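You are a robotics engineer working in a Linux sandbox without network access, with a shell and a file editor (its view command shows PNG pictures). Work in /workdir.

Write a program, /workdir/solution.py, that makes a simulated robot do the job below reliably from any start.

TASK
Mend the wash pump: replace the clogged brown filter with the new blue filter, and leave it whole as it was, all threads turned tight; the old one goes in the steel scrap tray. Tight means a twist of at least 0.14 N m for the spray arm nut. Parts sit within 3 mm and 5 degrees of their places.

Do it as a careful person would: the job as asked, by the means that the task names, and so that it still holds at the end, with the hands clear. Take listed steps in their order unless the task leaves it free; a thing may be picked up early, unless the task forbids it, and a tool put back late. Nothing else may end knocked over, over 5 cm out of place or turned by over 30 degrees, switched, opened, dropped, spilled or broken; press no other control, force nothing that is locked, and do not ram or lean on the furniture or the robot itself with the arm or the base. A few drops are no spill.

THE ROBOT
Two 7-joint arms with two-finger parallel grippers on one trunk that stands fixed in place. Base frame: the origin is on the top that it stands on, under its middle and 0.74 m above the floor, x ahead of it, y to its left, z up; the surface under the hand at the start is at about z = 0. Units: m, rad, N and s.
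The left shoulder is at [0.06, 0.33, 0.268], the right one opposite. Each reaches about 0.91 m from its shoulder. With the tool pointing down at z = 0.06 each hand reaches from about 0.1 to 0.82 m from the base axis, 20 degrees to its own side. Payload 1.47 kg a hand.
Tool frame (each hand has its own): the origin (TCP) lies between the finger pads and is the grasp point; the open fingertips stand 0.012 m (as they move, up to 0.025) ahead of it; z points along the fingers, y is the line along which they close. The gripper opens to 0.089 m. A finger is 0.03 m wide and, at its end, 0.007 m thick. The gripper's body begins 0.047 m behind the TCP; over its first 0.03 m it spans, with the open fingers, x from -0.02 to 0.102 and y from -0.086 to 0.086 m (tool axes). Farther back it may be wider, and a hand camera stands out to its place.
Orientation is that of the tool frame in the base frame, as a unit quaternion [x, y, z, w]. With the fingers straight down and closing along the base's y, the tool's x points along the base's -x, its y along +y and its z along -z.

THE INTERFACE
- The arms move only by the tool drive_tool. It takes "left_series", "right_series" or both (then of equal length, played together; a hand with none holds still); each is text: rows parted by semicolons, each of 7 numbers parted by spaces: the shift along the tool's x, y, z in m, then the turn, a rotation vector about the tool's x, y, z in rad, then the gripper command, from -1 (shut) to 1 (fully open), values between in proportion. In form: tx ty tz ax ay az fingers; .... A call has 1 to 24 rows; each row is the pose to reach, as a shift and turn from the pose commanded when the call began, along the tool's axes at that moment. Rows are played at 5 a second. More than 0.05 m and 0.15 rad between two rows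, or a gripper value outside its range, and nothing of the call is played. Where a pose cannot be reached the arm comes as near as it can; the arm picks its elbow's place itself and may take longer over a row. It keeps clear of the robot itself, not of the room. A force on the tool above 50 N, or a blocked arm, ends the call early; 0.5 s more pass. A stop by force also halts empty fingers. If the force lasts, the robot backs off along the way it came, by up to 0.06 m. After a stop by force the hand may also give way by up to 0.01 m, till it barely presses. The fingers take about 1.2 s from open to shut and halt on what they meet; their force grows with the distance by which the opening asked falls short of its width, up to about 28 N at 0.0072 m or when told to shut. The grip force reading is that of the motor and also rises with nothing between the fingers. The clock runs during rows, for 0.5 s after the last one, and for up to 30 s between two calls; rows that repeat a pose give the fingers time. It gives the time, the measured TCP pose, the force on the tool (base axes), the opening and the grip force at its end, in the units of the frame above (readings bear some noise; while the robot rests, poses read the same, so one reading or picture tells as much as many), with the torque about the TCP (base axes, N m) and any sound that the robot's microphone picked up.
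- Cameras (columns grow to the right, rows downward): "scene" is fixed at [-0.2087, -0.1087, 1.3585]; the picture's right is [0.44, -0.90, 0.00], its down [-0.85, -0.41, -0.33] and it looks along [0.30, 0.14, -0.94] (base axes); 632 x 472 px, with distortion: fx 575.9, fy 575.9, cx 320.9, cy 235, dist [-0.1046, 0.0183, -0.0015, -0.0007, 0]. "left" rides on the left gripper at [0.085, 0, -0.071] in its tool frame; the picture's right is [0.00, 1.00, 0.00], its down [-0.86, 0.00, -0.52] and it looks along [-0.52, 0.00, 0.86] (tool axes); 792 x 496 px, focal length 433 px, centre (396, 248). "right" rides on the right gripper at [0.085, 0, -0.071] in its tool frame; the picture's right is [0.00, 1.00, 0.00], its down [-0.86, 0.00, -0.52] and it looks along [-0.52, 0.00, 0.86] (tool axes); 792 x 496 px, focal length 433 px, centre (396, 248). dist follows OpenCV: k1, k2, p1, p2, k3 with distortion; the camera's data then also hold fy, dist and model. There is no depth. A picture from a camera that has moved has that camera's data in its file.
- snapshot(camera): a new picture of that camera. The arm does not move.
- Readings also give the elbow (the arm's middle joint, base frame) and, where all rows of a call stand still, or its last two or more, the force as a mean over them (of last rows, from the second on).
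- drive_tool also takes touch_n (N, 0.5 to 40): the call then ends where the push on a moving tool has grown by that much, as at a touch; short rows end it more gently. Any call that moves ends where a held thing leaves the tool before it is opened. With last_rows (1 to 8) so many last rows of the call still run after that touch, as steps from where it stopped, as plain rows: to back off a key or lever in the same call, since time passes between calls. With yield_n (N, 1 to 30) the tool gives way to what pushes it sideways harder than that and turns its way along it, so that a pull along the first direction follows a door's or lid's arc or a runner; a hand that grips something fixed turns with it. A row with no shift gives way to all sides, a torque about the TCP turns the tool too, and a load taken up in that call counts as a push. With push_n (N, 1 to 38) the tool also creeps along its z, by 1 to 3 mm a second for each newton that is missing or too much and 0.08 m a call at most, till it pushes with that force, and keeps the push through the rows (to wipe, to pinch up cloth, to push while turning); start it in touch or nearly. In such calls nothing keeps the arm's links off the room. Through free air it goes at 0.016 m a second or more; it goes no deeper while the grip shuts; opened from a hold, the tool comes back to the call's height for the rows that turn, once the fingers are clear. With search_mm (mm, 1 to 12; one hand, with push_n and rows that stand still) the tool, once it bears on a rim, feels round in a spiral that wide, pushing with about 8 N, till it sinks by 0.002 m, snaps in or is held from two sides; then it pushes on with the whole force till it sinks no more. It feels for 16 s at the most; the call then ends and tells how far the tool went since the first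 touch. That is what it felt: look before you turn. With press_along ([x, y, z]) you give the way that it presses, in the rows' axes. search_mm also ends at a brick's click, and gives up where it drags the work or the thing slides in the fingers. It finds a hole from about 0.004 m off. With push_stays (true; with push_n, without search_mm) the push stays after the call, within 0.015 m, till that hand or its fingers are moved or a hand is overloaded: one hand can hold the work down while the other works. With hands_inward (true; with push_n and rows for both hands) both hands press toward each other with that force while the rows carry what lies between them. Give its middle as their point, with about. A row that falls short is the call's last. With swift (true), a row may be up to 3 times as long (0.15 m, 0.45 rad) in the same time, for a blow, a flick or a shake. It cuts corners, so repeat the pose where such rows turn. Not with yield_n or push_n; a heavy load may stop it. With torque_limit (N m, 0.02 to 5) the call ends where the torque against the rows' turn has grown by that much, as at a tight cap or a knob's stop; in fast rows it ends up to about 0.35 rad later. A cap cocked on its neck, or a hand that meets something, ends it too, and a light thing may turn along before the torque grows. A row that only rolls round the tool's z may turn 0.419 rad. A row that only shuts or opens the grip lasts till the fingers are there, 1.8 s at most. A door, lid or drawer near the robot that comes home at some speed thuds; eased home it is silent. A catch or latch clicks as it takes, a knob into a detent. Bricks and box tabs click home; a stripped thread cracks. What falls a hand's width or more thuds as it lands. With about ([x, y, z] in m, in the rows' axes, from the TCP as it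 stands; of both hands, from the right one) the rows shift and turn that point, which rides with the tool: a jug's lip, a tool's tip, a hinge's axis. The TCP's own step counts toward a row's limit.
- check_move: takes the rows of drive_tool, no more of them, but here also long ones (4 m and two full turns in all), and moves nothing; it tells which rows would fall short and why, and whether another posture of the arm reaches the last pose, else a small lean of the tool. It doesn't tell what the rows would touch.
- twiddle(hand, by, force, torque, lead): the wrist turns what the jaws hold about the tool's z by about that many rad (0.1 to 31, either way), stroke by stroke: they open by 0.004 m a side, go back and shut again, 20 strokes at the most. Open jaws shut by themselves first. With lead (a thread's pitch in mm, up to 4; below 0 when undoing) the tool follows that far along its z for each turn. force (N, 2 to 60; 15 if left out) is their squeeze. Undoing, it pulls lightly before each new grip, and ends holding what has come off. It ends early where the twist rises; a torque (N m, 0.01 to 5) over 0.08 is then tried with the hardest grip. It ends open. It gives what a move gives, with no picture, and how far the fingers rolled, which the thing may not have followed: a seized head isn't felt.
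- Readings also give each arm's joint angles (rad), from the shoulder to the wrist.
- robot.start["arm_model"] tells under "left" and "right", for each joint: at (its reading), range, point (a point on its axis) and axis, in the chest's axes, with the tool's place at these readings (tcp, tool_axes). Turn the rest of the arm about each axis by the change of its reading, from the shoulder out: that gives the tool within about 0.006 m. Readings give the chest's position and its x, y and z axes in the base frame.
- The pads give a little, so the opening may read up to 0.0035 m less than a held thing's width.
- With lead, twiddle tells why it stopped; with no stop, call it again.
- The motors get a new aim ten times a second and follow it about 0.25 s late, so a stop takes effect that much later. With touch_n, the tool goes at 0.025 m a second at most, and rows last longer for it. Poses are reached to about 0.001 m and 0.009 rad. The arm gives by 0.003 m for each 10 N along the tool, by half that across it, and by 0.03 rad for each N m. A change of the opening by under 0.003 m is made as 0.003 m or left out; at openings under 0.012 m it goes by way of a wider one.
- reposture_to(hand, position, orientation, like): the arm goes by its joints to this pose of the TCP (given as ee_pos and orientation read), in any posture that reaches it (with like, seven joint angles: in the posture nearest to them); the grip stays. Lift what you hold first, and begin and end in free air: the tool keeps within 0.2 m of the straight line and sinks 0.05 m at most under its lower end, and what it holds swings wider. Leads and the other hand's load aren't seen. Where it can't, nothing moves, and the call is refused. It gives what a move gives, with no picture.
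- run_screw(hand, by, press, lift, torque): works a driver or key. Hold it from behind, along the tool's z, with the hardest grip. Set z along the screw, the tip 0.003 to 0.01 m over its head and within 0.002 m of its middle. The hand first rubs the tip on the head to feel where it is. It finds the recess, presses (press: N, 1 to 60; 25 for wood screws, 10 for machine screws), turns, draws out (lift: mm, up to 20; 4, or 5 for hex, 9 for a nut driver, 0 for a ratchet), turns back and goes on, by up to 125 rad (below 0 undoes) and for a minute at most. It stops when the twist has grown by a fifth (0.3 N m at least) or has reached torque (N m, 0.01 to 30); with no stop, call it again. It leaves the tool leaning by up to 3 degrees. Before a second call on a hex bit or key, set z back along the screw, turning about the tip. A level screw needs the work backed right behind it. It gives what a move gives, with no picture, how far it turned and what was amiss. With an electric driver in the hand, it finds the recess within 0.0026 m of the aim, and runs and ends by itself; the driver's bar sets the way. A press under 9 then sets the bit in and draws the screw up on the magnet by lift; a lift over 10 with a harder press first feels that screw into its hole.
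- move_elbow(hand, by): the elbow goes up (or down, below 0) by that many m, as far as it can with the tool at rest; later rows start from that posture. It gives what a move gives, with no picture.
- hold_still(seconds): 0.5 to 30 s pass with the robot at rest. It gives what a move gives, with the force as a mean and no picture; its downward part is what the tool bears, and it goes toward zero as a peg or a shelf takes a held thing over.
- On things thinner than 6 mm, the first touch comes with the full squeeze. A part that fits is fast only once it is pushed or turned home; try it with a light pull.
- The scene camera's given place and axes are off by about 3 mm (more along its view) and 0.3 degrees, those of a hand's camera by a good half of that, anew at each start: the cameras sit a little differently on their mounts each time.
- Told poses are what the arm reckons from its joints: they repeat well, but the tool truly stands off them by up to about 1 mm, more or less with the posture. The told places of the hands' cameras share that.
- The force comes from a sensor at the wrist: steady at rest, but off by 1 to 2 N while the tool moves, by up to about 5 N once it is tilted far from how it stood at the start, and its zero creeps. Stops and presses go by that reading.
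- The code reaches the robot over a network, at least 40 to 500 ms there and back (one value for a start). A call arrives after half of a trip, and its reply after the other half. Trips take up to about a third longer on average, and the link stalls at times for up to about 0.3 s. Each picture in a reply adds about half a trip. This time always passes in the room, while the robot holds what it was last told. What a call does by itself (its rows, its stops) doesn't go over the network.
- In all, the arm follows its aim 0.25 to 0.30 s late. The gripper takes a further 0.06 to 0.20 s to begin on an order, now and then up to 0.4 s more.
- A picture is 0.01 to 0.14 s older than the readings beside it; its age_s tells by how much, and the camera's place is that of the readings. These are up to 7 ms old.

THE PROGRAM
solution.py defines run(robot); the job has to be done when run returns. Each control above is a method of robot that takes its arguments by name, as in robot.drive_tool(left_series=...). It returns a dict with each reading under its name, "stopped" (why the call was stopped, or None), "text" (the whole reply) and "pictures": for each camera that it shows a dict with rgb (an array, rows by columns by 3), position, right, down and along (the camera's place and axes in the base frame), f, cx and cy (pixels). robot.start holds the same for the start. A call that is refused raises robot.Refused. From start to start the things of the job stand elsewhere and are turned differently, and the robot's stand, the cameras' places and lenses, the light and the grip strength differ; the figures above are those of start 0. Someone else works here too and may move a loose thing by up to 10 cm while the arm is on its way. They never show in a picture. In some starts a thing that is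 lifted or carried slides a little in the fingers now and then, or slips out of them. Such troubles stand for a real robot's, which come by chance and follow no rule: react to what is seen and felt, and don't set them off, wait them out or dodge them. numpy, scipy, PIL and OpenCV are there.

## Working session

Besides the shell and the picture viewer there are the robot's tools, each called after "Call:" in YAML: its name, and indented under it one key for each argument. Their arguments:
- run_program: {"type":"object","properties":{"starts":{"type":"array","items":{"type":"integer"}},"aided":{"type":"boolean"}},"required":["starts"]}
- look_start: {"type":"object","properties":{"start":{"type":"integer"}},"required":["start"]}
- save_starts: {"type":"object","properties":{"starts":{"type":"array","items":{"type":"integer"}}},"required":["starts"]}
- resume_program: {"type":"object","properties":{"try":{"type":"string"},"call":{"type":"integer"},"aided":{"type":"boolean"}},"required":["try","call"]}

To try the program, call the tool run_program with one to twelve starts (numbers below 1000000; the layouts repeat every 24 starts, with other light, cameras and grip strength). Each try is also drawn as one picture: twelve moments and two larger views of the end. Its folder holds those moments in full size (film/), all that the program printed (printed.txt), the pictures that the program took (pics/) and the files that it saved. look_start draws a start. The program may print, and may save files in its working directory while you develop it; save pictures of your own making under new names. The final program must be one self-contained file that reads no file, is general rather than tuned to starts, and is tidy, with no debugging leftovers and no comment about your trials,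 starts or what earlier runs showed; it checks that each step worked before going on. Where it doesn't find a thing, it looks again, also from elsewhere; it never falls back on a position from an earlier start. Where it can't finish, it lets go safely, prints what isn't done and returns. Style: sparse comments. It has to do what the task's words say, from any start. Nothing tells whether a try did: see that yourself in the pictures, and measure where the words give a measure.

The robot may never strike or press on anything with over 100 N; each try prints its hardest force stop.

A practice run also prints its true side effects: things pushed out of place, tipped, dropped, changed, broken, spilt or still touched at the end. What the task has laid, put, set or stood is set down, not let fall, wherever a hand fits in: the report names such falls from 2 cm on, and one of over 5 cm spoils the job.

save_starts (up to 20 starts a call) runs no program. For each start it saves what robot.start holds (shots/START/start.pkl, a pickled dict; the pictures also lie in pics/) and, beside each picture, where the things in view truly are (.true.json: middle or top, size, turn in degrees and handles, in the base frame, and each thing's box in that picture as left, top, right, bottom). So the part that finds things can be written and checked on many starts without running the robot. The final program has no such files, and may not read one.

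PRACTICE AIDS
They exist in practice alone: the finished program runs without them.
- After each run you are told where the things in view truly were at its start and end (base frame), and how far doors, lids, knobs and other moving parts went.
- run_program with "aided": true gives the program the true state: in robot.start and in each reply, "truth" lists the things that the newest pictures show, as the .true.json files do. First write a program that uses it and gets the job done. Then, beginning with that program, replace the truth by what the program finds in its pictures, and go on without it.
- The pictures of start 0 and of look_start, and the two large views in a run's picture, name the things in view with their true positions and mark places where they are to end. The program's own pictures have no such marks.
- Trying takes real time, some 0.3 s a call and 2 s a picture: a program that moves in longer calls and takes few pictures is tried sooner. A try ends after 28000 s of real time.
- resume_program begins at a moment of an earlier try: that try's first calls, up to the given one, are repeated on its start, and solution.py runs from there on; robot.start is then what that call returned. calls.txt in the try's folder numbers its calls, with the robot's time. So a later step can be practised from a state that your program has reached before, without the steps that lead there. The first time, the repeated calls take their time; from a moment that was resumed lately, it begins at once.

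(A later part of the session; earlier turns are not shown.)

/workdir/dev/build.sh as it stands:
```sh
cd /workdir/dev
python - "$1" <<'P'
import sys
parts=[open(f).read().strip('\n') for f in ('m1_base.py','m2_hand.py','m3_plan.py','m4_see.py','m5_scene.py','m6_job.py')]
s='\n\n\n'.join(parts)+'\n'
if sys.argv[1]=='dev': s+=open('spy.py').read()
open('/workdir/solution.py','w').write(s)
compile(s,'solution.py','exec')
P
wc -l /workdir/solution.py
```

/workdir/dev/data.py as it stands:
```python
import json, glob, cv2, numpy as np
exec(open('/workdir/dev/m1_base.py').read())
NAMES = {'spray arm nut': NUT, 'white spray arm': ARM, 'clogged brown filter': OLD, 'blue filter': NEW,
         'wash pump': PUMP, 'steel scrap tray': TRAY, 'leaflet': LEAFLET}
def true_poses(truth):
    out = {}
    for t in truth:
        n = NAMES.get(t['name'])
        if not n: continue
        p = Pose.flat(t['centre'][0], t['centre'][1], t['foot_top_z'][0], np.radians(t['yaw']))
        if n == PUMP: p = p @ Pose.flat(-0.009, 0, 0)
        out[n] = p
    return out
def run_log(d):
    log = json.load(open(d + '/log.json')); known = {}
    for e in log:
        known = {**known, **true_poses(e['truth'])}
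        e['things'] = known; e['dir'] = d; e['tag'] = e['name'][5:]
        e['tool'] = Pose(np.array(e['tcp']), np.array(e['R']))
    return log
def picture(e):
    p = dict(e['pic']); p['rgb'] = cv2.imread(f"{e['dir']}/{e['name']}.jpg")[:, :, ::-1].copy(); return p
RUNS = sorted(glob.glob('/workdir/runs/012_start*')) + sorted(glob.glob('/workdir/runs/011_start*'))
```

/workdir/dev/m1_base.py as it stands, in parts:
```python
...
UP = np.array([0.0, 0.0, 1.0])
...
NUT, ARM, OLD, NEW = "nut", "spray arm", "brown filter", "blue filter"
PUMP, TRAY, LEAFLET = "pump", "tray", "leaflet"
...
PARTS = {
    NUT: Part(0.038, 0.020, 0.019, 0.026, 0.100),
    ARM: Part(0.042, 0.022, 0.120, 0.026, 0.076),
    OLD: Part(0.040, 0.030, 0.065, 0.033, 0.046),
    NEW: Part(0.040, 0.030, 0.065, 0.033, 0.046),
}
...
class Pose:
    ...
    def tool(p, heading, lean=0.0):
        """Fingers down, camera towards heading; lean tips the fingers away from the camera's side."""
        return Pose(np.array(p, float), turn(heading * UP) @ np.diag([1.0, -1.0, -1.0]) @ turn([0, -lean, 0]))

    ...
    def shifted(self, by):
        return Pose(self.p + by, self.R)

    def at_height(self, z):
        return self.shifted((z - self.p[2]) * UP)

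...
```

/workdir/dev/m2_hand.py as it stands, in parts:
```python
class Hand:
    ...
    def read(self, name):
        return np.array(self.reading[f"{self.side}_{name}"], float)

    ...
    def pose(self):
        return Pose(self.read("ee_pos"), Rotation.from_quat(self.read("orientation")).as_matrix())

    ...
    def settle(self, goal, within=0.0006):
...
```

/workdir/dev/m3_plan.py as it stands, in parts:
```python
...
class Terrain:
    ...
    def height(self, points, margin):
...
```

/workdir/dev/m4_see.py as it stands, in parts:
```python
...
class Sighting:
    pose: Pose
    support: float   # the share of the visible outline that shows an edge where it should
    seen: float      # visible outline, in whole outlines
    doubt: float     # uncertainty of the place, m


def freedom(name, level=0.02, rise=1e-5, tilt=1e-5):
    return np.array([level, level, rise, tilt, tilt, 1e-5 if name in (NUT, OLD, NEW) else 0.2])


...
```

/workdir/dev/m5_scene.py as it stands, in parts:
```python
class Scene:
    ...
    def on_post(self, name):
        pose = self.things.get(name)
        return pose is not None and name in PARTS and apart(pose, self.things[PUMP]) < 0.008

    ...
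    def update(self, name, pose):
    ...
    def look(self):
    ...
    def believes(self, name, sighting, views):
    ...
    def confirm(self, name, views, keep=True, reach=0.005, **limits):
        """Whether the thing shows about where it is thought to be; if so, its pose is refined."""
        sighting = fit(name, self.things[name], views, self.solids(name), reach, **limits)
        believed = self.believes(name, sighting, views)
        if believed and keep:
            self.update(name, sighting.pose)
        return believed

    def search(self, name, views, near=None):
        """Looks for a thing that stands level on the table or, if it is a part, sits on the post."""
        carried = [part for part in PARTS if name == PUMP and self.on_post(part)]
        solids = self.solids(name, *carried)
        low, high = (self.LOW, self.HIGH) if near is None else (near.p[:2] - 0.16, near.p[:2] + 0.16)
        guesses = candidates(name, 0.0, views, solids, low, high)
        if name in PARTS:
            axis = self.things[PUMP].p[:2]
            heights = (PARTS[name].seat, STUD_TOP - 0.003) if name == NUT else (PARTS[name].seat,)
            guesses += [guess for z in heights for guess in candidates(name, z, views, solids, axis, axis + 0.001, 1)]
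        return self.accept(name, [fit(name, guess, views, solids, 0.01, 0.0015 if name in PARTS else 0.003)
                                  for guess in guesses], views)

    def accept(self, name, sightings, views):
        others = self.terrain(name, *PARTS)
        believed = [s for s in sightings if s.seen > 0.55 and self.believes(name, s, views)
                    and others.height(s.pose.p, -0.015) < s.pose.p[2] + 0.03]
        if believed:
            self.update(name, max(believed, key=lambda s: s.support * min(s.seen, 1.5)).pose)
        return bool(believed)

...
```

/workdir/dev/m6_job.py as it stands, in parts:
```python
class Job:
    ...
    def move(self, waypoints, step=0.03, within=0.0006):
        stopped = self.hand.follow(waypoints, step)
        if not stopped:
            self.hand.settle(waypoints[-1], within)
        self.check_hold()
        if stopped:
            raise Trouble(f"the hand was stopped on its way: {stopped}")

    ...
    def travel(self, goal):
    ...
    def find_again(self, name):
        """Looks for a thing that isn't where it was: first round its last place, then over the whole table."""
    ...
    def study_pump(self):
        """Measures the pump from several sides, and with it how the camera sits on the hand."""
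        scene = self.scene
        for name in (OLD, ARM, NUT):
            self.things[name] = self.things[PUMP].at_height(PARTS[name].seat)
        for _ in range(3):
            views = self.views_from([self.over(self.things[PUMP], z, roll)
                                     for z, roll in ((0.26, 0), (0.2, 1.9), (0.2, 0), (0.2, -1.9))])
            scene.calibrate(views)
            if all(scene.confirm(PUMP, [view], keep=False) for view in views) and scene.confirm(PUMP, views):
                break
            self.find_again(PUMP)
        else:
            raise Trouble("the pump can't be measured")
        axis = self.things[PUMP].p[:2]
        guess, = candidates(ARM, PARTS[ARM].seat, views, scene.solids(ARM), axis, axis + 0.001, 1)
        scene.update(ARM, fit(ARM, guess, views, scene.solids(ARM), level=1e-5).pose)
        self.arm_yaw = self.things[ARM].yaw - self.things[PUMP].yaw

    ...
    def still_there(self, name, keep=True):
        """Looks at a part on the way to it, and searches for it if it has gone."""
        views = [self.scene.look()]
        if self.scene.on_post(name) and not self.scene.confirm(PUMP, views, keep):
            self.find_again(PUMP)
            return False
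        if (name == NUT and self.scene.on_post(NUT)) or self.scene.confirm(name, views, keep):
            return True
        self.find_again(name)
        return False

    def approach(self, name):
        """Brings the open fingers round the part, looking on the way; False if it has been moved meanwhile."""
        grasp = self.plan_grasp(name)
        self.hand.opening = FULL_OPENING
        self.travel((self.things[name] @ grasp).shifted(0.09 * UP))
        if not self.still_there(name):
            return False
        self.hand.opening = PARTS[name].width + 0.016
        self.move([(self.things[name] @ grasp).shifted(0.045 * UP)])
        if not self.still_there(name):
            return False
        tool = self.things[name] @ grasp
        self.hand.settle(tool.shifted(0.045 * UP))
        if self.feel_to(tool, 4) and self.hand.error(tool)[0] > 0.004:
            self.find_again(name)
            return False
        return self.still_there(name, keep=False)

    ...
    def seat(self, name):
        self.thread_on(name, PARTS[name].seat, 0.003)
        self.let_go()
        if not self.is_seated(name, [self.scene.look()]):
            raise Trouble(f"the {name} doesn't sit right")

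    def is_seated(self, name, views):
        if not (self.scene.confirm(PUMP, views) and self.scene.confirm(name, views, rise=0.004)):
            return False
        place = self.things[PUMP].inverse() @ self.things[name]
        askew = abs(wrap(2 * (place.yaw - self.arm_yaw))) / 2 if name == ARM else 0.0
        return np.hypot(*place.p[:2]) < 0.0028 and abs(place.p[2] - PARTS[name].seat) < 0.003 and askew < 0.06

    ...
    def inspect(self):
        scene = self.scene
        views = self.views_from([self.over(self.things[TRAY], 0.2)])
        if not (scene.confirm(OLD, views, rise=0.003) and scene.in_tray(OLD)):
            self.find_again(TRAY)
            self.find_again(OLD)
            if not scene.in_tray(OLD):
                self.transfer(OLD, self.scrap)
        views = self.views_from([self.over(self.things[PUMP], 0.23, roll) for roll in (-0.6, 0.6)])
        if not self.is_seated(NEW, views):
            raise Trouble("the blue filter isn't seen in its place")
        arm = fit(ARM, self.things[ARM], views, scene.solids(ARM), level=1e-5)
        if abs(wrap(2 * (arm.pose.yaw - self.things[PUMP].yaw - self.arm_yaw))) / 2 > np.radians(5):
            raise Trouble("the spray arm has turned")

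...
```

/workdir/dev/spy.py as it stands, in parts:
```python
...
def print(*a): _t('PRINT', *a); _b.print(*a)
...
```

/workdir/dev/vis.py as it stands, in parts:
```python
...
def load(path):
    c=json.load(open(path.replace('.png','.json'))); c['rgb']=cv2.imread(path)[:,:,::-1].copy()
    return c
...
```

```bash
cd /workdir/runs && for d in 014_start*; do echo == $d; grep PRINT $d/trace.txt | cut -c1-150; python - $d <<'P'
import json,sys
log=json.load(open(sys.argv[1]+'/log.json'))
y=[(t['yaw']) for e in log for t in e['truth'] if t['name']=='white spray arm']
f=[(t['yaw']) for e in log for t in e['truth'] if t['name']=='blue filter']
o=[(t['yaw']) for e in log for t in e['truth'] if t['name']=='clogged brown filter']
print('   arm yaw',y[0],y[-1],' blue',f[0],f[-1],'old',o[0],o[-1])
P
done; python - <<'P'
import json
log=json.load(open('/workdir/runs/014_start19/log.json'))
for t in log[5]['truth']: print(t)
P
```

```text
== 014_start11
 304  417.3 PRINT Stopped: the blue filter isn't seen in its place. Not done: check the result.
   arm yaw -90.0 -90.0  blue 14.0 -81.0 old -90.0 -106.0
== 014_start14
 323  440.4 PRINT The pump has its new filter, the nut is tight and the old filter is in the tray.
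   arm yaw -90.0 -90.0  blue -23.0 -103.0 old -90.0 -106.0
== 014_start15
 314  473.8 PRINT The pump has its new filter, the nut is tight and the old filter is in the tray.
   arm yaw -90.0 -90.0  blue 66.0 -26.0 old -90.0 -106.0
== 014_start17
 325  451.4 PRINT Stopped: the blue filter isn't seen in its place. Not done: check the result.
   arm yaw -90.0 -90.0  blue -139.0 138.0 old -90.0 -106.0
== 014_start18
 313  459.7 PRINT The pump has its new filter, the nut is tight and the old filter is in the tray.
   arm yaw -90.0 -90.0  blue 8.0 -72.0 old -90.0 -106.0
== 014_start19
 117  178.1 PRINT unwound
 196  280.0 PRINT Trying again: the spray arm slipped out of the fingers.
 204  289.8 PRINT found again spray arm [ 0.3376  0.1788 -0.    ] err [-0.4 -0.2 -0. ] yaw -0.1 tilt 0.0/0
 335  460.5 PRINT The pump has its new filter, the nut is tight and the old filter is in the tray.
   arm yaw -90.0 -90.0  blue -125.0 132.0 old -90.0 -104.0
== 014_start20
 315  552.6 PRINT The pump has its new filter, the nut is tight and the old filter is in the tray.
   arm yaw -90.0 -90.0  blue 123.0 9.0 old -90.0 -106.0
== 014_start21
 322  442.1 PRINT Stopped: the blue filter isn't seen in its place. Not done: check the result.
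   arm yaw -90.0 -90.0  blue 69.0 -11.0 old -90.0 -105.0
== 014_start23
 166  219.5 PRINT found again pump [ 0.1708  0.1501 -0.    ] err [ 0.8  0.1 -0. ] yaw -0.2 tilt 0.0/0
 180  235.9 PRINT found again pump [ 0.1708  0.1502 -0.    ] err [ 0.8  0.2 -0. ] yaw -0.1 tilt 0.0/0
 195  253.4 PRINT found again pump [ 0.1707  0.1504 -0.    ] err [ 0.7  0.4 -0. ] yaw -0.1 tilt 0.0/0
 215  275.1 PRINT found again pump [ 0.1706  0.1503 -0.    ] err [ 0.6  0.3 -0. ] yaw -0.1 tilt 0.0/0
 215  275.1 PRINT Trying again: the brown filter can't be got at.
 222  284.1 PRINT found again brown filter [0.1708 0.1496 0.046 ] err [ 0.8 -0.4  0. ] yaw -0.0 tilt 0.0/0
 403  510.2 PRINT Stopped: the blue filter isn't seen in its place. Not done: check the result.
   arm yaw -90.0 -90.0  blue -53.0 -134.0 old -90.0 -106.0
== 014_start5
 217  314.2 PRINT hole search
 319  455.0 PRINT The pump has its new filter, the nut is tight and the old filter is in the tray.
   arm yaw -90.0 -90.0  blue -23.0 -108.0 old -90.0 -106.0
== 014_start7
 164  277.9 PRINT found again pump [ 0.1706  0.153  -0.    ] err [ 0.6  1.  -0. ] yaw -0.0 tilt 0.0/0
 328  553.7 PRINT The pump has its new filter, the nut is tight and the old filter is in the tray.
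   arm yaw -90.0 -90.0  blue 147.0 60.0 old -90.0 -106.0
== 014_start8
 315  456.0 PRINT The pump has its new filter, the nut is tight and the old filter is in the tray.
   arm yaw -90.0 -90.0  blue 138.0 51.0 old -90.0 -106.0
{'name': 'blue filter', 'centre': [0.205, 0.473, 0.015], 'size': [0.13, 0.13, 0.03], 'yaw': -125.0, 'tilt': 0, 'foot_top_z': [0.0, 0.03]}
{'name': 'white spray arm', 'centre': [0.17, 0.15, 0.087], 'size': [0.24, 0.042, 0.022], 'yaw': -90.0, 'tilt': 0, 'foot_top_z': [0.076, 0.098]}
{'name': 'spray arm nut', 'centre': [0.17, 0.15, 0.11], 'size': [0.038, 0.038, 0.02], 'yaw': -90.0, 'tilt': 0, 'foot_top_z': [0.1, 0.12]}
{'name': 'clogged brown filter', 'centre': [0.17, 0.15, 0.061], 'size': [0.13, 0.13, 0.03], 'yaw': -90.0, 'tilt': 0, 'foot_top_z': [0.046, 0.076]}
{'name': 'pump scrap', 'top': [0.2, -0.16, 0.004], 'size': [0.184, 0.184], 'yaw': -90.0}
{'name': 'wash pump', 'centre': [0.17, 0.141, 0.057], 'size': [0.273, 0.164, 0.113], 'yaw': -90.0, 'tilt': 0, 'foot_top_z': [0.0, 0.113]}
{'name': 'steel scrap tray', 'centre': [0.2, -0.16, 0.011], 'size': [0.19, 0.19, 0.022], 'yaw': -90.0, 'tilt': 0, 'foot_top_z': [0.0, 0.022]}
{'name': 'leaflet', 'centre': [0.534, 0.093, 0.133], 'size': [0.42, 0.193, 0.265], 'yaw': -87.0, 'tilt': 0, 'foot_top_z': [0.0, 0.265]}
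```

```bash
cd /workdir/runs && grep -n -B8 -A3 "hold_still" 014_start19/calls2.txt | cut -c1-250
```

```text
126-186 drive_tool take>approach t=268.4 [0.3386, 0.1793, 0.071] q=[0.778, -0.209, -0.304, 2.775, -0.101, 0.574, -0.74] F=[-0.5, -0.3, 0.0] T=[0.06, -0.08, 0.0] w=0.0581  []
127-187 drive_tool take>approach t=269.2 [0.3391, 0.1788, 0.071] q=[0.775, -0.213, -0.297, 2.782, -0.119, 0.56, -0.731] F=[-0.4, -0.3, 0.0] T=[0.05, -0.06, 0.0] w=0.0581  []
128-188 drive_tool take>approach t=270.1 [0.3393, 0.1784, 0.0711] q=[0.775, -0.208, -0.297, 2.773, -0.113, 0.572, -0.726] F=[-0.4, -0.4, 0.0] T=[0.06, -0.07, -0.01] w=0.0581  []
129-189 drive_tool take>approach t=270.9 [0.3399, 0.1792, 0.071] q=[0.775, -0.208, -0.3, 2.775, -0.113, 0.572, -0.737] F=[-0.4, -0.4, -0.2] T=[0.07, -0.07, 0.0] w=0.0581  []
130-191 drive_tool take>approach t=271.9 [0.3388, 0.1802, 0.0709] q=[0.773, -0.211, -0.298, 2.779, -0.117, 0.572, -0.737] F=[-0.3, -0.5, -0.2] T=[0.08, -0.05, 0.0] w=0.0581  []
131-192 drive_tool take>approach t=274.4 [0.3391, 0.1797, 0.0262] q=[0.792, -0.037, -0.305, 2.8, -0.033, 0.374, -0.789] F=[-0.6, 0.0, -0.1] T=[0.0, -0.09, 0.0] w=0.0581  []
132-194 drive_tool take>grip t=276.5 [0.3392, 0.1798, 0.0265] q=[0.792, -0.038, -0.307, 2.801, -0.031, 0.372, -0.791] F=[-0.3, -0.2, -0.1] T=[0.03, -0.05, 0.0] w=0.042  []
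133-195 drive_tool take t=278.4 [0.3394, 0.1801, 0.0562] q=[0.77, -0.161, -0.295, 2.794, -0.098, 0.496, -0.744] F=[-0.4, -0.1, -0.2] T=[0.03, -0.06, -0.01] w=0.0248 stopped in row 7 (left hand): the held thing left the tool; the commanded pose is now
134:196 hold_still take>check_hold t=280.0 [0.3394, 0.1802, 0.0562] q=[0.77, -0.159, -0.295, 2.793, -0.098, 0.497, -0.744] F=[-0.4, -0.1, -0.5] T=[0.01, -0.06, -0.01] w=0.0  []
135-197 drive_tool  t=281.8 [0.3393, 0.1801, 0.0561] q=[0.77, -0.159, -0.295, 2.793, -0.098, 0.497, -0.744] F=[-0.3, -0.2, -0.4] T=[0.04, -0.04, 0.0] w=0.0595  []
136-198 drive_tool find_again>rise_to t=283.5 [0.3388, 0.1807, 0.1798] q=[0.733, -0.494, -0.23, 2.641, -0.131, 0.983, -0.705] F=[-0.4, -0.4, -0.3] T=[0.07, -0.06, -0.01] w=0.0595  []
137-200 drive_tool find_again>views_from>travel t=285.8 [0.3751, 0.1613, 0.3301] q=[0.717, -0.417, -0.182, 2.147, -0.073, 1.41, -0.628] F=[-0.6, -0.2, -0.2] T=[0.03, -0.08, 0.0] w=0.0595  []
```

View /workdir/start0/pics/000_scene.png

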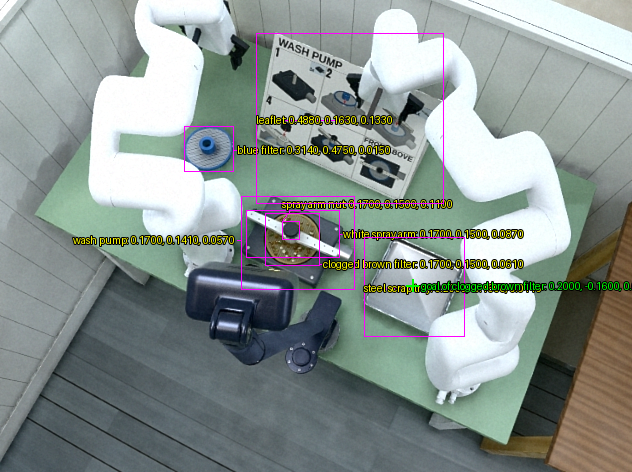

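```bash
cd /workdir/runs && ls 014_start19 | head -12; python - <<'P'
import cv2,glob,numpy as np
fs=sorted(glob.glob('/workdir/runs/014_start19/d00[0-3]*.jpg'))
im=[cv2.imread(f) for f in fs]
cv2.imwrite('/tmp/a.png',np.vstack([np.hstack(im[:2]),np.hstack(im[2:])]))
P
```

```text
calls.txt
calls2.txt
d000_survey-sweep-views_from.jpg
d001_survey-sweep-views_from.jpg
d002_survey-sweep-views_from.jpg
d003_survey-sweep-views_from.jpg
d004_survey-study_pump-views_from.jpg
d005_survey-study_pump-views_from.jpg
d006_survey-study_pump-views_from.jpg
d007_survey-study_pump-views_from.jpg
d008_take-approach-still_there.jpg
d009_take-approach-still_there.jpg
```

View /tmp/a.png

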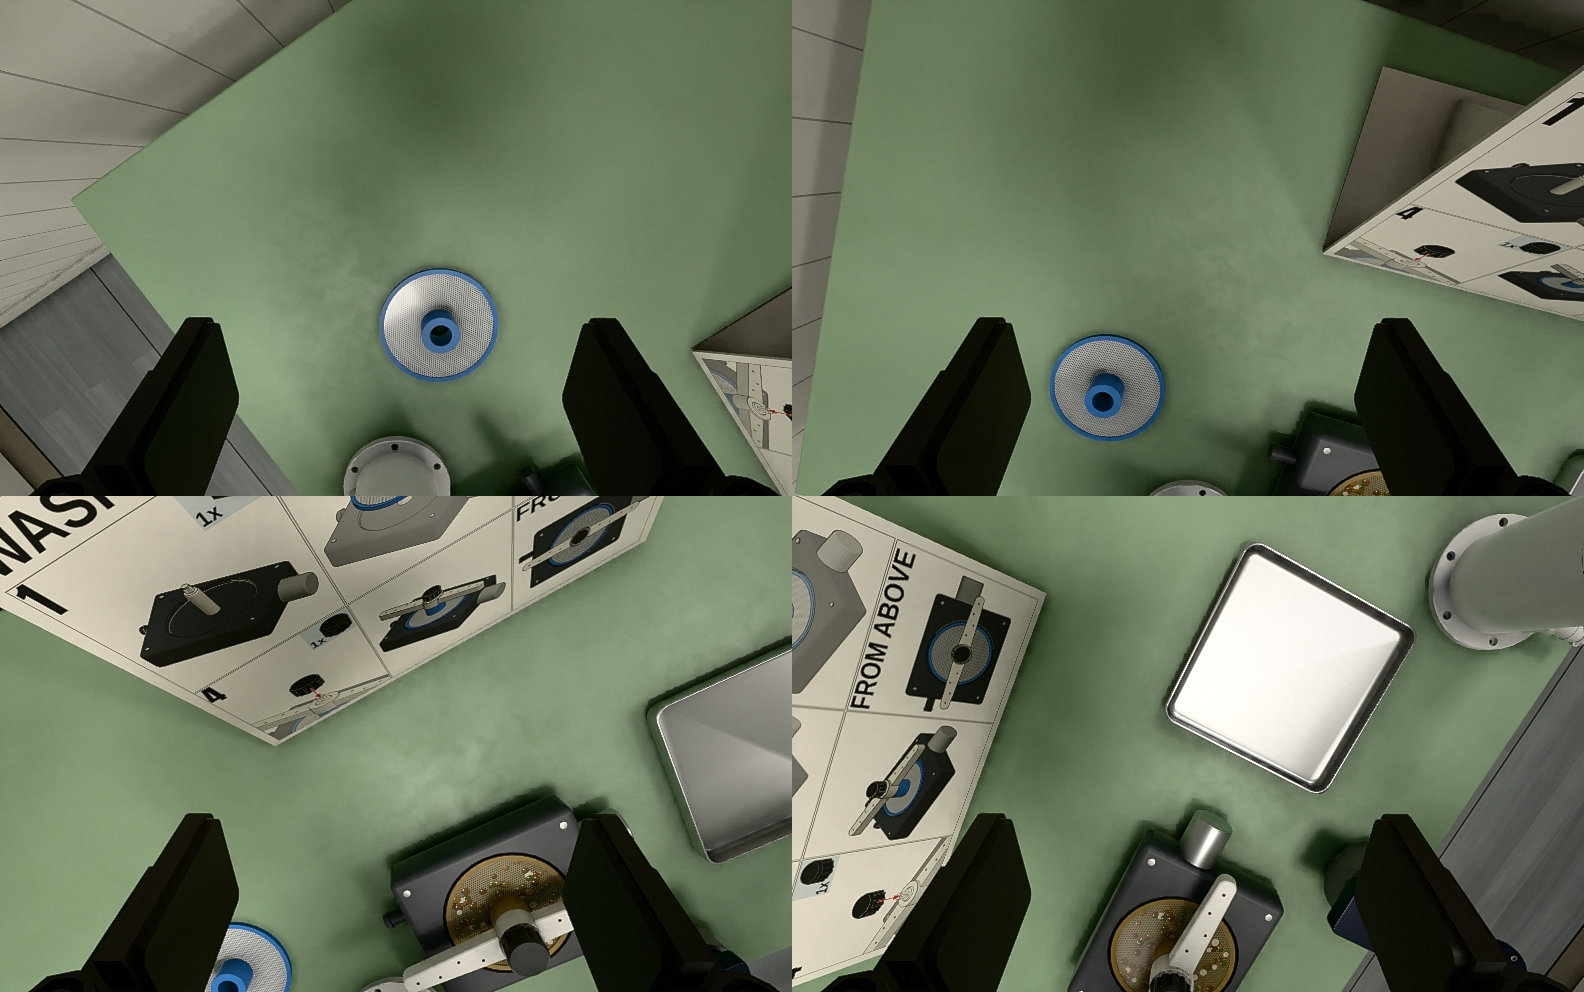

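```bash
cd /workdir/runs && python - <<'P'
import json,glob
for d in sorted(glob.glob('014_start*')):
    log=json.load(open(d+'/log.json'))
    last=None; out=[]
    for e in log:
        for t in e['truth']:
            if t['name']=='wash pump':
                v=(round(t['centre'][0]*1000-170),round(t['centre'][1]*1000-141),round(t['yaw']+90))
                if v!=last: out.append(f"{e['name'][1:4]}{'-'.join(e['name'][5:].split('-')[-2:])[:14]}:{v}")
                last=v
    print(d,' '.join(out[1:]))
P
sed -n '/^239 /,/^262 /p' 014_start5/calls2.txt | cut -c1-230
```

```text
014_start11 011unscrew-regrip:(0, 1, 0) 012unscrew-regrip:(0, 0, 0) 052screw_on-regri:(0, 1, 0)
014_start14 015unscrew-regrip:(0, 1, 0)
014_start15 017unscrew-regrip:(0, 1, 0) 018unscrew-regrip:(0, 0, 0) 019unscrew-regrip:(0, 1, 0)
014_start17 052screw_on-regri:(0, 1, 0)
014_start18 
014_start19 058screw_on-regri:(-1, 0, 0)
014_start20 016unscrew-regrip:(0, 1, 0)
014_start21 
014_start23 083inspect-views_:(0, 1, 0)
014_start5 017unscrew-regrip:(0, 1, 0) 048seat:(1, 1, 0)
014_start7 011unscrew-regrip:(0, 1, 0) 017unscrew-regrip:(0, 2, 0)
014_start8 
239 drive_tool screw_on>thread_on>lower t=338.1 [0.1714, 0.1505, 0.136] q=[1.147, -0.918, -0.148, 3.009, -0.136, 1.051, 0.106] F=[-0.2, -0.1, 0.8] T=[-0.02, -0.08, 0.03] w=0.0379 stopped in row 5 (left hand): the force on the tool
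240 drive_tool screw_on>turn_nut t=339.9 [0.1706, 0.1507, 0.1353] q=[1.564, -1.044, -0.593, 2.983, -0.55, 1.178, -1.648] F=[-3.6, 3.1, 1.8] T=[-0.37, 0.08, 0.04] w=0.0379  []
241 drive_tool screw_on>regrip t=341.6 [0.1706, 0.1508, 0.1352] q=[1.564, -1.044, -0.593, 2.983, -0.55, 1.178, -1.651] F=[-0.2, 0.7, 0.2] T=[-0.08, -0.04, 0.01] w=0.052  []
242 drive_tool screw_on>regrip t=344.7 [0.1707, 0.1506, 0.1354] q=[0.707, -0.948, 0.349, 3.002, 0.319, 1.084, 1.854] F=[-0.4, 1.1, 0.0] T=[-0.15, -0.07, 0.01] w=0.052  []
244 drive_tool screw_on>regrip t=345.7 [0.1727, 0.1504, 0.1355] q=[0.705, -0.944, 0.349, 3.002, 0.314, 1.075, 1.845] F=[-0.6, 0.2, 0.2] T=[0.0, -0.07, 0.0] w=0.052  []
245 drive_tool screw_on>regrip t=346.6 [0.172, 0.1495, 0.1359] q=[0.707, -0.946, 0.344, 3.002, 0.319, 1.077, 1.843] F=[-0.4, 0.4, 0.1] T=[-0.04, -0.06, 0.01] w=0.052  []
246 drive_tool screw_on>regrip>grip t=348.0 [0.1709, 0.1504, 0.1355] q=[0.707, -0.944, 0.342, 3.0, 0.319, 1.084, 1.843] F=[-6.3, 3.6, 2.9] T=[0.03, 0.03, 0.01] w=0.0379  []
247 drive_tool screw_on>turn_nut t=351.0 [0.1715, 0.1508, 0.1342] q=[1.545, -1.037, -0.583, 2.99, -0.543, 1.164, -1.663] F=[-0.2, 6.0, 2.1] T=[0.04, -0.1, 0.04] w=0.0379  []
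248 drive_tool screw_on>regrip t=352.7 [0.1715, 0.1508, 0.1341] q=[1.545, -1.037, -0.583, 2.99, -0.543, 1.164, -1.665] F=[-0.4, 0.3, 0.0] T=[-0.02, -0.07, 0.01] w=0.052  []
249 drive_tool screw_on>regrip t=355.5 [0.1722, 0.1492, 0.1347] q=[0.7, -0.948, 0.358, 3.004, 0.33, 1.073, 1.843] F=[-0.4, 0.7, 0.6] T=[-0.09, -0.08, 0.01] w=0.052  []
251 drive_tool screw_on>regrip t=356.6 [0.1712, 0.1501, 0.1335] q=[0.703, -0.951, 0.356, 3.009, 0.332, 1.073, 1.84] F=[-0.5, 0.5, 0.4] T=[-0.07, -0.09, 0.01] w=0.052  []
252 drive_tool screw_on>regrip t=357.4 [0.1722, 0.1495, 0.1347] q=[0.696, -0.934, 0.351, 2.997, 0.326, 1.075, 1.829] F=[-0.2, 0.3, 0.1] T=[-0.02, -0.04, 0.01] w=0.052  []
253 drive_tool screw_on>regrip t=358.3 [0.172, 0.1495, 0.1345] q=[0.7, -0.944, 0.365, 3.002, 0.326, 1.073, 1.845] F=[-0.4, 0.4, 0.0] T=[-0.04, -0.05, 0.01] w=0.052  []
254 drive_tool screw_on>regrip>grip t=359.7 [0.1706, 0.1502, 0.1342] q=[0.7, -0.941, 0.363, 3.0, 0.326, 1.08, 1.845] F=[-3.5, 2.1, 1.9] T=[0.0, -0.05, 0.03] w=0.0379  []
255 drive_tool screw_on>turn_nut t=362.6 [0.1714, 0.1507, 0.1329] q=[1.541, -1.026, -0.576, 2.991, -0.541, 1.157, -1.663] F=[-1.3, 6.7, 2.3] T=[-0.24, -0.13, 0.04] w=0.0379  []
256 drive_tool screw_on>regrip t=364.2 [0.1714, 0.1508, 0.1329] q=[1.539, -1.028, -0.576, 2.991, -0.541, 1.157, -1.663] F=[-0.5, 0.1, 0.2] T=[0.01, -0.07, 0.01] w=0.052  []
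257 drive_tool screw_on>regrip t=367.1 [0.172, 0.1503, 0.1327] q=[0.688, -0.944, 0.377, 3.004, 0.339, 1.072, 1.836] F=[0.0, 0.5, 0.2] T=[-0.04, -0.01, 0.01] w=0.052  []
259 drive_tool screw_on>regrip t=368.1 [0.1716, 0.149, 0.133] q=[0.691, -0.944, 0.37, 3.005, 0.342, 1.07, 1.827] F=[-0.2, 0.1, 0.2] T=[0.0, -0.05, 0.01] w=0.052  []
260 drive_tool screw_on>regrip t=369.1 [0.1725, 0.1503, 0.1338] q=[0.684, -0.939, 0.37, 3.0, 0.337, 1.077, 1.827] F=[-0.5, 0.3, 0.4] T=[-0.01, -0.08, 0.01] w=0.052  []
261 drive_tool screw_on>regrip t=369.9 [0.1716, 0.1494, 0.1325] q=[0.688, -0.937, 0.374, 3.002, 0.34, 1.072, 1.829] F=[-0.6, 0.6, -0.1] T=[-0.07, -0.09, 0.01] w=0.052  []
262 drive_tool screw_on>regrip>grip t=371.3 [0.1706, 0.15, 0.1322] q=[0.691, -0.944, 0.374, 3.005, 0.342, 1.075, 1.831] F=[-3.4, 1.8, 1.7] T=[0.01, 0.0, 0.03] w=0.0376  []
```

```bash
cd /workdir/dev && python - <<'P'
import re
def sub(f,a,b):
    s=open(f).read(); assert s.count(a)==1,(f,a,s.count(a)); open(f,'w').write(s.replace(a,b))
sub('m6_job.py','''        views = [self.scene.look()]
        if self.scene.on_post(name) and not self.scene.confirm(PUMP, views, keep):
            self.find_again(PUMP)
            return False
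        if (name == NUT and self.scene.on_post(NUT)) or self.scene.confirm(name, views, keep):
            return True
        self.find_again(name)
        return False
''','''        scene = self.scene
        views = [scene.look()]
        if scene.on_post(name):
            if name == NUT:
                name = PUMP
            elif keep:
                scene.confirm(PUMP, views)
        if scene.confirm(name, views, keep):
            return True
        self.find_again(name)
        return False
''')
sub('m6_job.py','''        self.travel((self.things[name] @ grasp).shifted(0.09 * UP))''','''        self.travel(self.things[name] @ grasp.shifted(0.09 * UP))''')
sub('m6_job.py','''        self.move([(self.things[name] @ grasp).shifted(0.045 * UP)])''','''        self.move([self.things[name] @ grasp.shifted(0.045 * UP)])''')
sub('m6_job.py','''        self.hand.settle(tool.shifted(0.045 * UP))''','''        self.hand.settle(self.things[name] @ grasp.shifted(0.045 * UP))''')
sub('m6_job.py','''    def is_seated(self, name, views):
        if not (self.scene.confirm(PUMP, views) and self.scene.confirm(name, views, rise=0.004)):''','''    def is_seated(self, name, views, **limits):
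        if not (self.scene.confirm(PUMP, views) and self.scene.confirm(name, views, **limits)):''')
sub('m6_job.py','''        if not self.is_seated(name, [self.scene.look()]):''','''        if not self.is_seated(name, [self.scene.look()], rise=0.004):''')
sub('m6_job.py','''        if not self.is_seated(NEW, views):''','''        self.things[NEW] = self.things[PUMP].at_height(PARTS[NEW].seat)
        if not self.is_seated(NEW, views):''')
sub('m5_scene.py','''        carried = [part for part in PARTS if name == PUMP and self.on_post(part)]
''','''        if self.on_post(name) and not self.confirm(PUMP, views, keep=False):
            self.search(PUMP, views, near)
        carried = [part for part in PARTS if name == PUMP and self.on_post(part)]
''')
sub('m5_scene.py','''        believed = [s for s in sightings if s.seen > 0.55 and self.believes(name, s, views)
                    and others.height(s.pose.p, -0.015) < s.pose.p[2] + 0.03]
        if believed:
            self.update(name, max(believed, key=lambda s: s.support * min(s.seen, 1.5)).pose)''','''        believed = [s for s in sightings if s.merit > 1.3 * self.SUPPORT[name] and self.believes(name, s, views)
                    and others.height(s.pose.p, -0.015) < s.pose.p[2] + 0.03]
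        if believed:
            self.update(name, max(believed, key=lambda s: s.merit).pose)''')
sub('m4_see.py','''    doubt: float     # uncertainty of the place, m
''','''    doubt: float     # uncertainty of the place, m

    @property
    def merit(self):
        return self.support * min(self.seen, 1.5)
''')
P
grep -h -A14 "find_again-views_from" ../runs/014_start23/trace.txt | grep -E "yes|NO" | cut -c1-150 | head -40; grep -h -A14 "find_again-views_from" ../runs/014_start19/trace.txt | grep -E "yes|NO" | cut -c1-150 | head; bash build.sh dev
```

```text
 166  219.5     yes pump sup 0.97 seen 2.00 doubt 0.12 [ 0.1708  0.1501 -0.    ] err [ 0.8  0.1 -0. ] yaw -0.2 tilt 0.0/0
 166  219.5     NO  pump sup 0.36 seen 1.56 doubt 0.31 [ 0.2371  0.1259 -0.    ] err [ 67.1 -24.1  -0. ] yaw 37.6 tilt 0.0/0
 166  219.5     NO  pump sup 0.35 seen 1.29 doubt 0.30 [0.1294 0.0437 0.    ] err [ -40.6 -106.3    0. ] yaw -40.7 tilt 0.0/0
 166  219.5     NO  pump sup 0.35 seen 1.53 doubt 0.28 [ 0.2073  0.0962 -0.    ] err [ 37.3 -53.8  -0. ] yaw -34.8 tilt 0.0/0
 166  219.5     yes pump sup 0.44 seen 1.88 doubt 0.22 [ 0.1888  0.1674 -0.    ] err [18.8 17.4 -0. ] yaw 89.7 tilt 0.0/0
 166  219.5     NO  pump sup 0.31 seen 1.52 doubt 0.31 [0.2669 0.1291 0.    ] err [ 96.9 -20.9   0. ] yaw 53.7 tilt 0.0/0
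 166  219.5     NO  pump sup 0.37 seen 1.87 doubt 0.26 [ 0.2005  0.1858 -0.    ] err [30.5 35.8 -0. ] yaw -78.6 tilt 0.0/0
 166  219.5     NO  pump sup 0.36 seen 2.00 doubt 0.23 [ 0.1535  0.1319 -0.    ] err [-16.5 -18.1  -0. ] yaw 89.5 tilt 0.0/0
 169  223.8     yes pump sup 0.91 seen 0.84 doubt 0.13 [0.1706 0.1501 0.    ] err [0.6 0.1 0. ] yaw -0.1 tilt 0.0/0
 169  223.8     yes brown filter sup 0.71 seen 1.00 doubt 0.15 [0.1705 0.1495 0.046 ] err [ 0.5 -0.5  0. ] yaw -0.0 tilt 0.0/0
 171  224.9     yes pump sup 0.84 seen 0.76 doubt 0.14 [0.1704 0.15   0.    ] err [0.4 0.  0. ] yaw -0.2 tilt 0.0/0
 180  235.9     yes pump sup 0.97 seen 2.00 doubt 0.12 [ 0.1708  0.1502 -0.    ] err [ 0.8  0.2 -0. ] yaw -0.1 tilt 0.0/0
 180  235.9     NO  pump sup 0.36 seen 1.29 doubt 0.30 [0.1291 0.044  0.    ] err [ -40.9 -106.     0. ] yaw -40.8 tilt 0.0/0
 180  235.9     NO  pump sup 0.35 seen 1.56 doubt 0.32 [ 0.2369  0.1261 -0.    ] err [ 66.9 -23.9  -0. ] yaw 37.5 tilt 0.0/0
 180  235.9     NO  pump sup 0.36 seen 1.54 doubt 0.27 [ 0.2073  0.0968 -0.    ] err [ 37.3 -53.2  -0. ] yaw -34.5 tilt 0.0/0
 180  235.9     NO  pump sup 0.31 seen 1.52 doubt 0.31 [0.267  0.1292 0.    ] err [ 97.  -20.8   0. ] yaw 53.7 tilt 0.0/0
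 180  235.9     NO  pump sup 0.37 seen 1.87 doubt 0.26 [ 0.2007  0.186  -0.    ] err [30.7 36.  -0. ] yaw -78.6 tilt 0.0/0
 180  235.9     NO  pump sup 0.35 seen 2.00 doubt 0.29 [ 0.1714  0.1646 -0.    ] err [ 1.4 14.6 -0. ] yaw 0.0 tilt 0.0/0
 180  235.9     yes pump sup 0.42 seen 1.91 doubt 0.22 [ 0.1888  0.1675 -0.    ] err [18.8 17.5 -0. ] yaw 89.8 tilt 0.0/0
 183  240.2     yes pump sup 0.91 seen 0.83 doubt 0.13 [0.1704 0.1502 0.    ] err [0.4 0.2 0. ] yaw -0.1 tilt 0.0/0
 183  240.2     yes brown filter sup 0.71 seen 1.00 doubt 0.15 [0.1703 0.1495 0.046 ] err [ 0.3 -0.5  0. ] yaw -0.0 tilt 0.0/0
 186  242.2     yes pump sup 0.60 seen 0.76 doubt 0.14 [0.1702 0.1494 0.    ] err [ 0.2 -0.6  0. ] yaw -0.4 tilt 0.0/0
 195  253.4     yes pump sup 0.97 seen 2.00 doubt 0.12 [ 0.1707  0.1504 -0.    ] err [ 0.7  0.4 -0. ] yaw -0.1 tilt 0.0/0
 195  253.4     NO  pump sup 0.35 seen 1.54 doubt 0.26 [ 0.2071  0.097  -0.    ] err [ 37.1 -53.   -0. ] yaw -34.5 tilt 0.0/0
 195  253.4     NO  pump sup 0.36 seen 1.54 doubt 0.33 [ 0.2377  0.1264 -0.    ] err [ 67.7 -23.6  -0. ] yaw 37.8 tilt 0.0/0
 195  253.4     NO  pump sup 0.29 seen 1.51 doubt 0.33 [0.2675 0.1299 0.    ] err [ 97.5 -20.1   0. ] yaw 54.0 tilt 0.0/0
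 195  253.4     yes pump sup 0.43 seen 1.87 doubt 0.22 [0.1887 0.1677 0.    ] err [18.7 17.7  0. ] yaw 89.8 tilt 0.0/0
 195  253.4     NO  pump sup 0.37 seen 1.87 doubt 0.27 [ 0.2004  0.186  -0.    ] err [30.4 36.  -0. ] yaw -78.6 tilt 0.0/0
 195  253.4     NO  pump sup 0.35 seen 2.00 doubt 0.28 [ 0.1714  0.1647 -0.    ] err [ 1.4 14.7 -0. ] yaw -0.0 tilt 0.0/0
 195  253.4     NO  pump sup 0.28 seen 1.87 doubt 0.35 [ 0.2038  0.1974 -0.    ] err [33.8 47.4 -0. ] yaw -86.5 tilt 0.0/0
 198  258.2     yes pump sup 0.91 seen 0.83 doubt 0.13 [0.1705 0.15   0.    ] err [0.5 0.  0. ] yaw -0.1 tilt 0.0/0
 198  258.2     yes brown filter sup 0.81 seen 1.00 doubt 0.14 [0.1704 0.1495 0.046 ] err [ 0.4 -0.5  0. ] yaw -0.0 tilt 0.0/0
 203  261.7     yes pump sup 0.83 seen 0.76 doubt 0.14 [0.1703 0.1498 0.    ] err [ 0.3 -0.2  0. ] yaw -0.2 tilt 0.0/0
 215  275.1     yes pump sup 0.97 seen 2.00 doubt 0.12 [ 0.1706  0.1503 -0.    ] err [ 0.6  0.3 -0. ] yaw -0.1 tilt 0.0/0
 215  275.1     NO  pump sup 0.35 seen 1.54 doubt 0.26 [ 0.2071  0.097  -0.    ] err [ 37.1 -53.   -0. ] yaw -34.5 tilt 0.0/0
 215  275.1     NO  pump sup 0.36 seen 1.29 doubt 0.28 [0.1291 0.044  0.    ] err [ -40.9 -106.     0. ] yaw -40.8 tilt 0.0/0
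 215  275.1     NO  pump sup 0.38 seen 1.56 doubt 0.30 [ 0.2368  0.1261 -0.    ] err [ 66.8 -23.9  -0. ] yaw 37.5 tilt 0.0/0
 215  275.1     NO  pump sup 0.30 seen 1.52 doubt 0.31 [0.267  0.1295 0.    ] err [ 97.  -20.5   0. ] yaw 53.8 tilt 0.0/0
 215  275.1     yes pump sup 0.42 seen 1.90 doubt 0.22 [ 0.1886  0.1677 -0.    ] err [18.6 17.7 -0. ] yaw 89.8 tilt 0.0/0
 215  275.1     NO  pump sup 0.36 seen 2.00 doubt 0.24 [ 0.1535  0.1321 -0.    ] err [-16.5 -17.9  -0. ] yaw 89.4 tilt 0.0/0
 204  289.8     yes spray arm sup 0.97 seen 1.96 doubt 0.21 [ 0.3376  0.1788 -0.    ] err [-0.4 -0.2 -0. ] yaw -0.1 tilt 0.0/0
 204  289.8     NO  spray arm sup 0.29 seen 1.46 doubt 1.19 [0.3575 0.0784 0.    ] err [  19.5 -100.6    0. ] yaw -9.1 tilt 0.0/0
 204  289.8     NO  spray arm sup 0.22 seen 1.95 doubt 0.52 [ 0.3668  0.1849 -0.    ] err [28.8  5.9 -0. ] yaw -0.0 tilt 0.0/0
 204  289.8     NO  spray arm sup 0.41 seen 0.90 doubt 0.84 [0.1951 0.0337 0.    ] err [-142.9 -145.3    0. ] yaw -38.9 tilt 0.0/0
 204  289.8     NO  spray arm sup 0.24 seen 2.00 doubt 0.86 [ 0.301   0.2769 -0.    ] err [-37.   97.9  -0. ] yaw 10.5 tilt 0.0/0
 204  289.8     NO  spray arm sup 0.25 seen 1.40 doubt 0.60 [ 0.3765  0.081  -0.    ] err [ 38.5 -98.   -0. ] yaw 13.0 tilt 0.0/0
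 204  289.8     NO  spray arm sup 0.31 seen 1.23 doubt 0.88 [ 0.3739  0.054  -0.    ] err [  35.9 -125.    -0. ] yaw 2.6 tilt 0.0/0
 204  289.8     NO  spray arm sup 0.23 seen 1.56 doubt 1.18 [0.1713 0.162  0.076 ] err [-166.7  -17.    76. ] yaw -31.6 tilt 0.0/0
 207  295.6     yes spray arm sup 0.95 seen 0.90 doubt 0.14 [ 0.3378  0.1794 -0.    ] err [-0.2  0.4 -0. ] yaw -0.1 tilt 0.0/0
 212  299.4     yes spray arm sup 0.95 seen 0.90 doubt 0.12 [ 0.3377  0.1798 -0.    ] err [-0.3  0.8 -0. ] yaw -0.1 tilt 0.0/0
1255 /workdir/solution.py
```

```bash
cd /workdir/dev && cat t0.py t4.py; cd ../runs; python - <<'P'
import glob,re,collections,numpy as np
S=collections.defaultdict(list)
for d in glob.glob('014_start*'):
    tag=''
    for l in open(d+'/trace.txt'):
        if ' look ' in l: tag=l.split('_',1)[1].strip()
        m=re.search(r'(yes|NO ) (.*) sup (\S+) seen (\S+) doubt \S+ \[.*\] err \[(.*)\]',l)
        if m and np.linalg.norm([float(x) for x in m[5].split()][:2])<6: S[m[2],tag].append(float(m[3]))
for k in sorted(S): v=np.array(S[k]); print(k,len(v),v.min(),np.median(v))
P
```

```text
exec(open('/workdir/dev/data.py').read())
for m in ('m3_plan','m4_see'): exec(open(f'/workdir/dev/{m}.py').read())
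import time
np.set_printoptions(suppress=True, precision=1, linewidth=200)
ROBOT=[cylinder(0.05,0,0.28)+[0.06,y,0] for y in (.33,-.33)]+[cylinder(0.064,0,0.015)+[0.06,y,0] for y in (.33,-.33)]+[box((-.04,.08),(-.045,.045),(0,.16))]
def view_of(e, mount=np.zeros(6), held=True):
    s=[e['tool'].apply(p) for p in finger_solids(e['width'])]
    if e['held'] and held: s+=[e['things'][e['held']].apply(p) for p in SOLIDS[e['held']]]
    return View(picture(e), s, mount)
def solids_of(things, skip):
    return ROBOT+[things[n].apply(p) for n in things if n not in skip for p in SOLIDS[n]]
def overlay(e, v, name, pose, solids, im=None, reach=0.002):
    if im is None:
        im=picture(e)['rgb'][:,:,::-1].copy()
        m=v.clear(solids,pose.p[2]+EDGES[name][0].points[0,2]); cs,_=cv2.findContours(m.astype(np.uint8),cv2.RETR_LIST,cv2.CHAIN_APPROX_SIMPLE); cv2.drawContours(im,cs,-1,(255,255,0),1)
    f=v.match(EDGES[name],pose,solids,reach); r=v.misfit(f,pose)
    for row,u,rr in zip(f,v.project(pose.apply(f[:,:3])),r):
        cv2.circle(im,tuple(int(a) for a in u.round()),1,(0,255,0) if row[7]>.5 and abs(rr)<2 else (0,0,255),-1)
    return im
exec(open('/workdir/dev/t0.py').read())
import pickle
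M=pickle.load(open('mounts.pkl','rb'))
np.set_printoptions(precision=2)
for d in RUNS:
    L=run_log(d); S=[e for e in L if e['tag']=='survey' and e['cam']=='left']
    V=[view_of(e) for e in S]; T=S[-1]['things']; th={}; line=d[-8:]; t0=time.time()
    for name in (LEAFLET,PUMP,TRAY,NEW):
        so=solids_of(th,[])
        C=candidates(name,0,V,so,(-0.05,-0.5),(0.7,0.8))
        R=[fit(name,c,V,so,0.012,0.003) for c in C]
        ok=[apart(r.pose,T[name])<0.012 for r in R]
        best=max(R,key=lambda r:r.support*min(r.seen,1)); th[name]=best.pose
        line+=' | %s %d e%.0f y%.1f s%.2f n%.1f f%.2f'%(name[:4],ok[0],apart(best.pose,T[name])*1000,np.degrees(wrap(4*(best.pose.yaw-T[name].yaw)))/4*(name!=NEW),best.support,best.seen,max([r.support*min(r.seen,1) for r,o in zip(R,ok) if not o]+[0]))
    print(line,'%.1fs'%(time.time()-t0))
('blue filter', 'inspect-views_from') 12 0.88 0.955
('blue filter', 'seat') 12 0.92 0.94
('blue filter', 'survey-sweep-views_from') 12 0.85 0.965
('blue filter', 'take-approach-still_there') 36 0.77 0.96
('brown filter', 'find_again-views_from') 1 0.81 0.81
('brown filter', 'inspect-views_from') 12 0.77 0.835
('brown filter', 'scrap') 12 0.85 0.865
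('brown filter', 'take-approach-still_there') 46 0.58 0.88
('leaflet', 'survey-sweep-views_from') 12 0.68 0.825
('nut', 'park') 12 0.79 0.83
('nut', 'take-approach-still_there') 36 0.53 0.81
('pump', 'inspect-views_from') 12 0.93 0.94
('pump', 'screw_on-regrip') 108 0.64 0.82
('pump', 'screw_on-thread_on-bring_over') 12 0.83 0.88
('pump', 'seat') 24 0.85 0.92
('pump', 'seat-thread_on-bring_over') 24 0.65 0.86
('pump', 'survey-study_pump-views_from') 60 0.85 0.91
('pump', 'survey-sweep-views_from') 12 0.69 0.76
('pump', 'take-approach-still_there') 123 0.39 0.9
('pump', 'take-approach-still_there-find_again-views_from') 5 0.97 0.97
('pump', 'take-unscrew-regrip') 108 0.58 0.73
('spray arm', 'find_again-views_from') 1 0.97 0.97
('spray arm', 'park') 12 0.93 0.95
('spray arm', 'seat') 12 0.82 0.865
('spray arm', 'take-approach-still_there') 75 0.85 0.93
('tray', 'scrap-bring_over') 12 0.84 0.89
('tray', 'survey-sweep-views_from') 12 0.78 0.955
```

```bash
cd /workdir/dev && cat > sub.py <<'P'
def sub(f,a,b):
    s=open(f).read(); assert s.count(a)==1,(f,a,s.count(a)); open(f,'w').write(s.replace(a,b))
P
python - <<'P'
from sub import sub
sub('m5_scene.py','''if s.merit > 1.3 * self.SUPPORT[name] and self.believes(name, s, views)
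                    and others''','''if s.seen > 0.55 and s.support > 1.3 * self.SUPPORT[name]
                    and self.believes(name, s, views) and others''')
P
sed -n '/def accept/,/return bool/p' m5_scene.py; bash build.sh dev
```

```text
    def accept(self, name, sightings, views):
        others = self.terrain(name, *PARTS)
        believed = [s for s in sightings if s.seen > 0.55 and s.support > 1.3 * self.SUPPORT[name]
                    and self.believes(name, s, views) and others.height(s.pose.p, -0.015) < s.pose.p[2] + 0.03]
        if believed:
            self.update(name, max(believed, key=lambda s: s.merit).pose)
        return bool(believed)
1255 /workdir/solution.py
```

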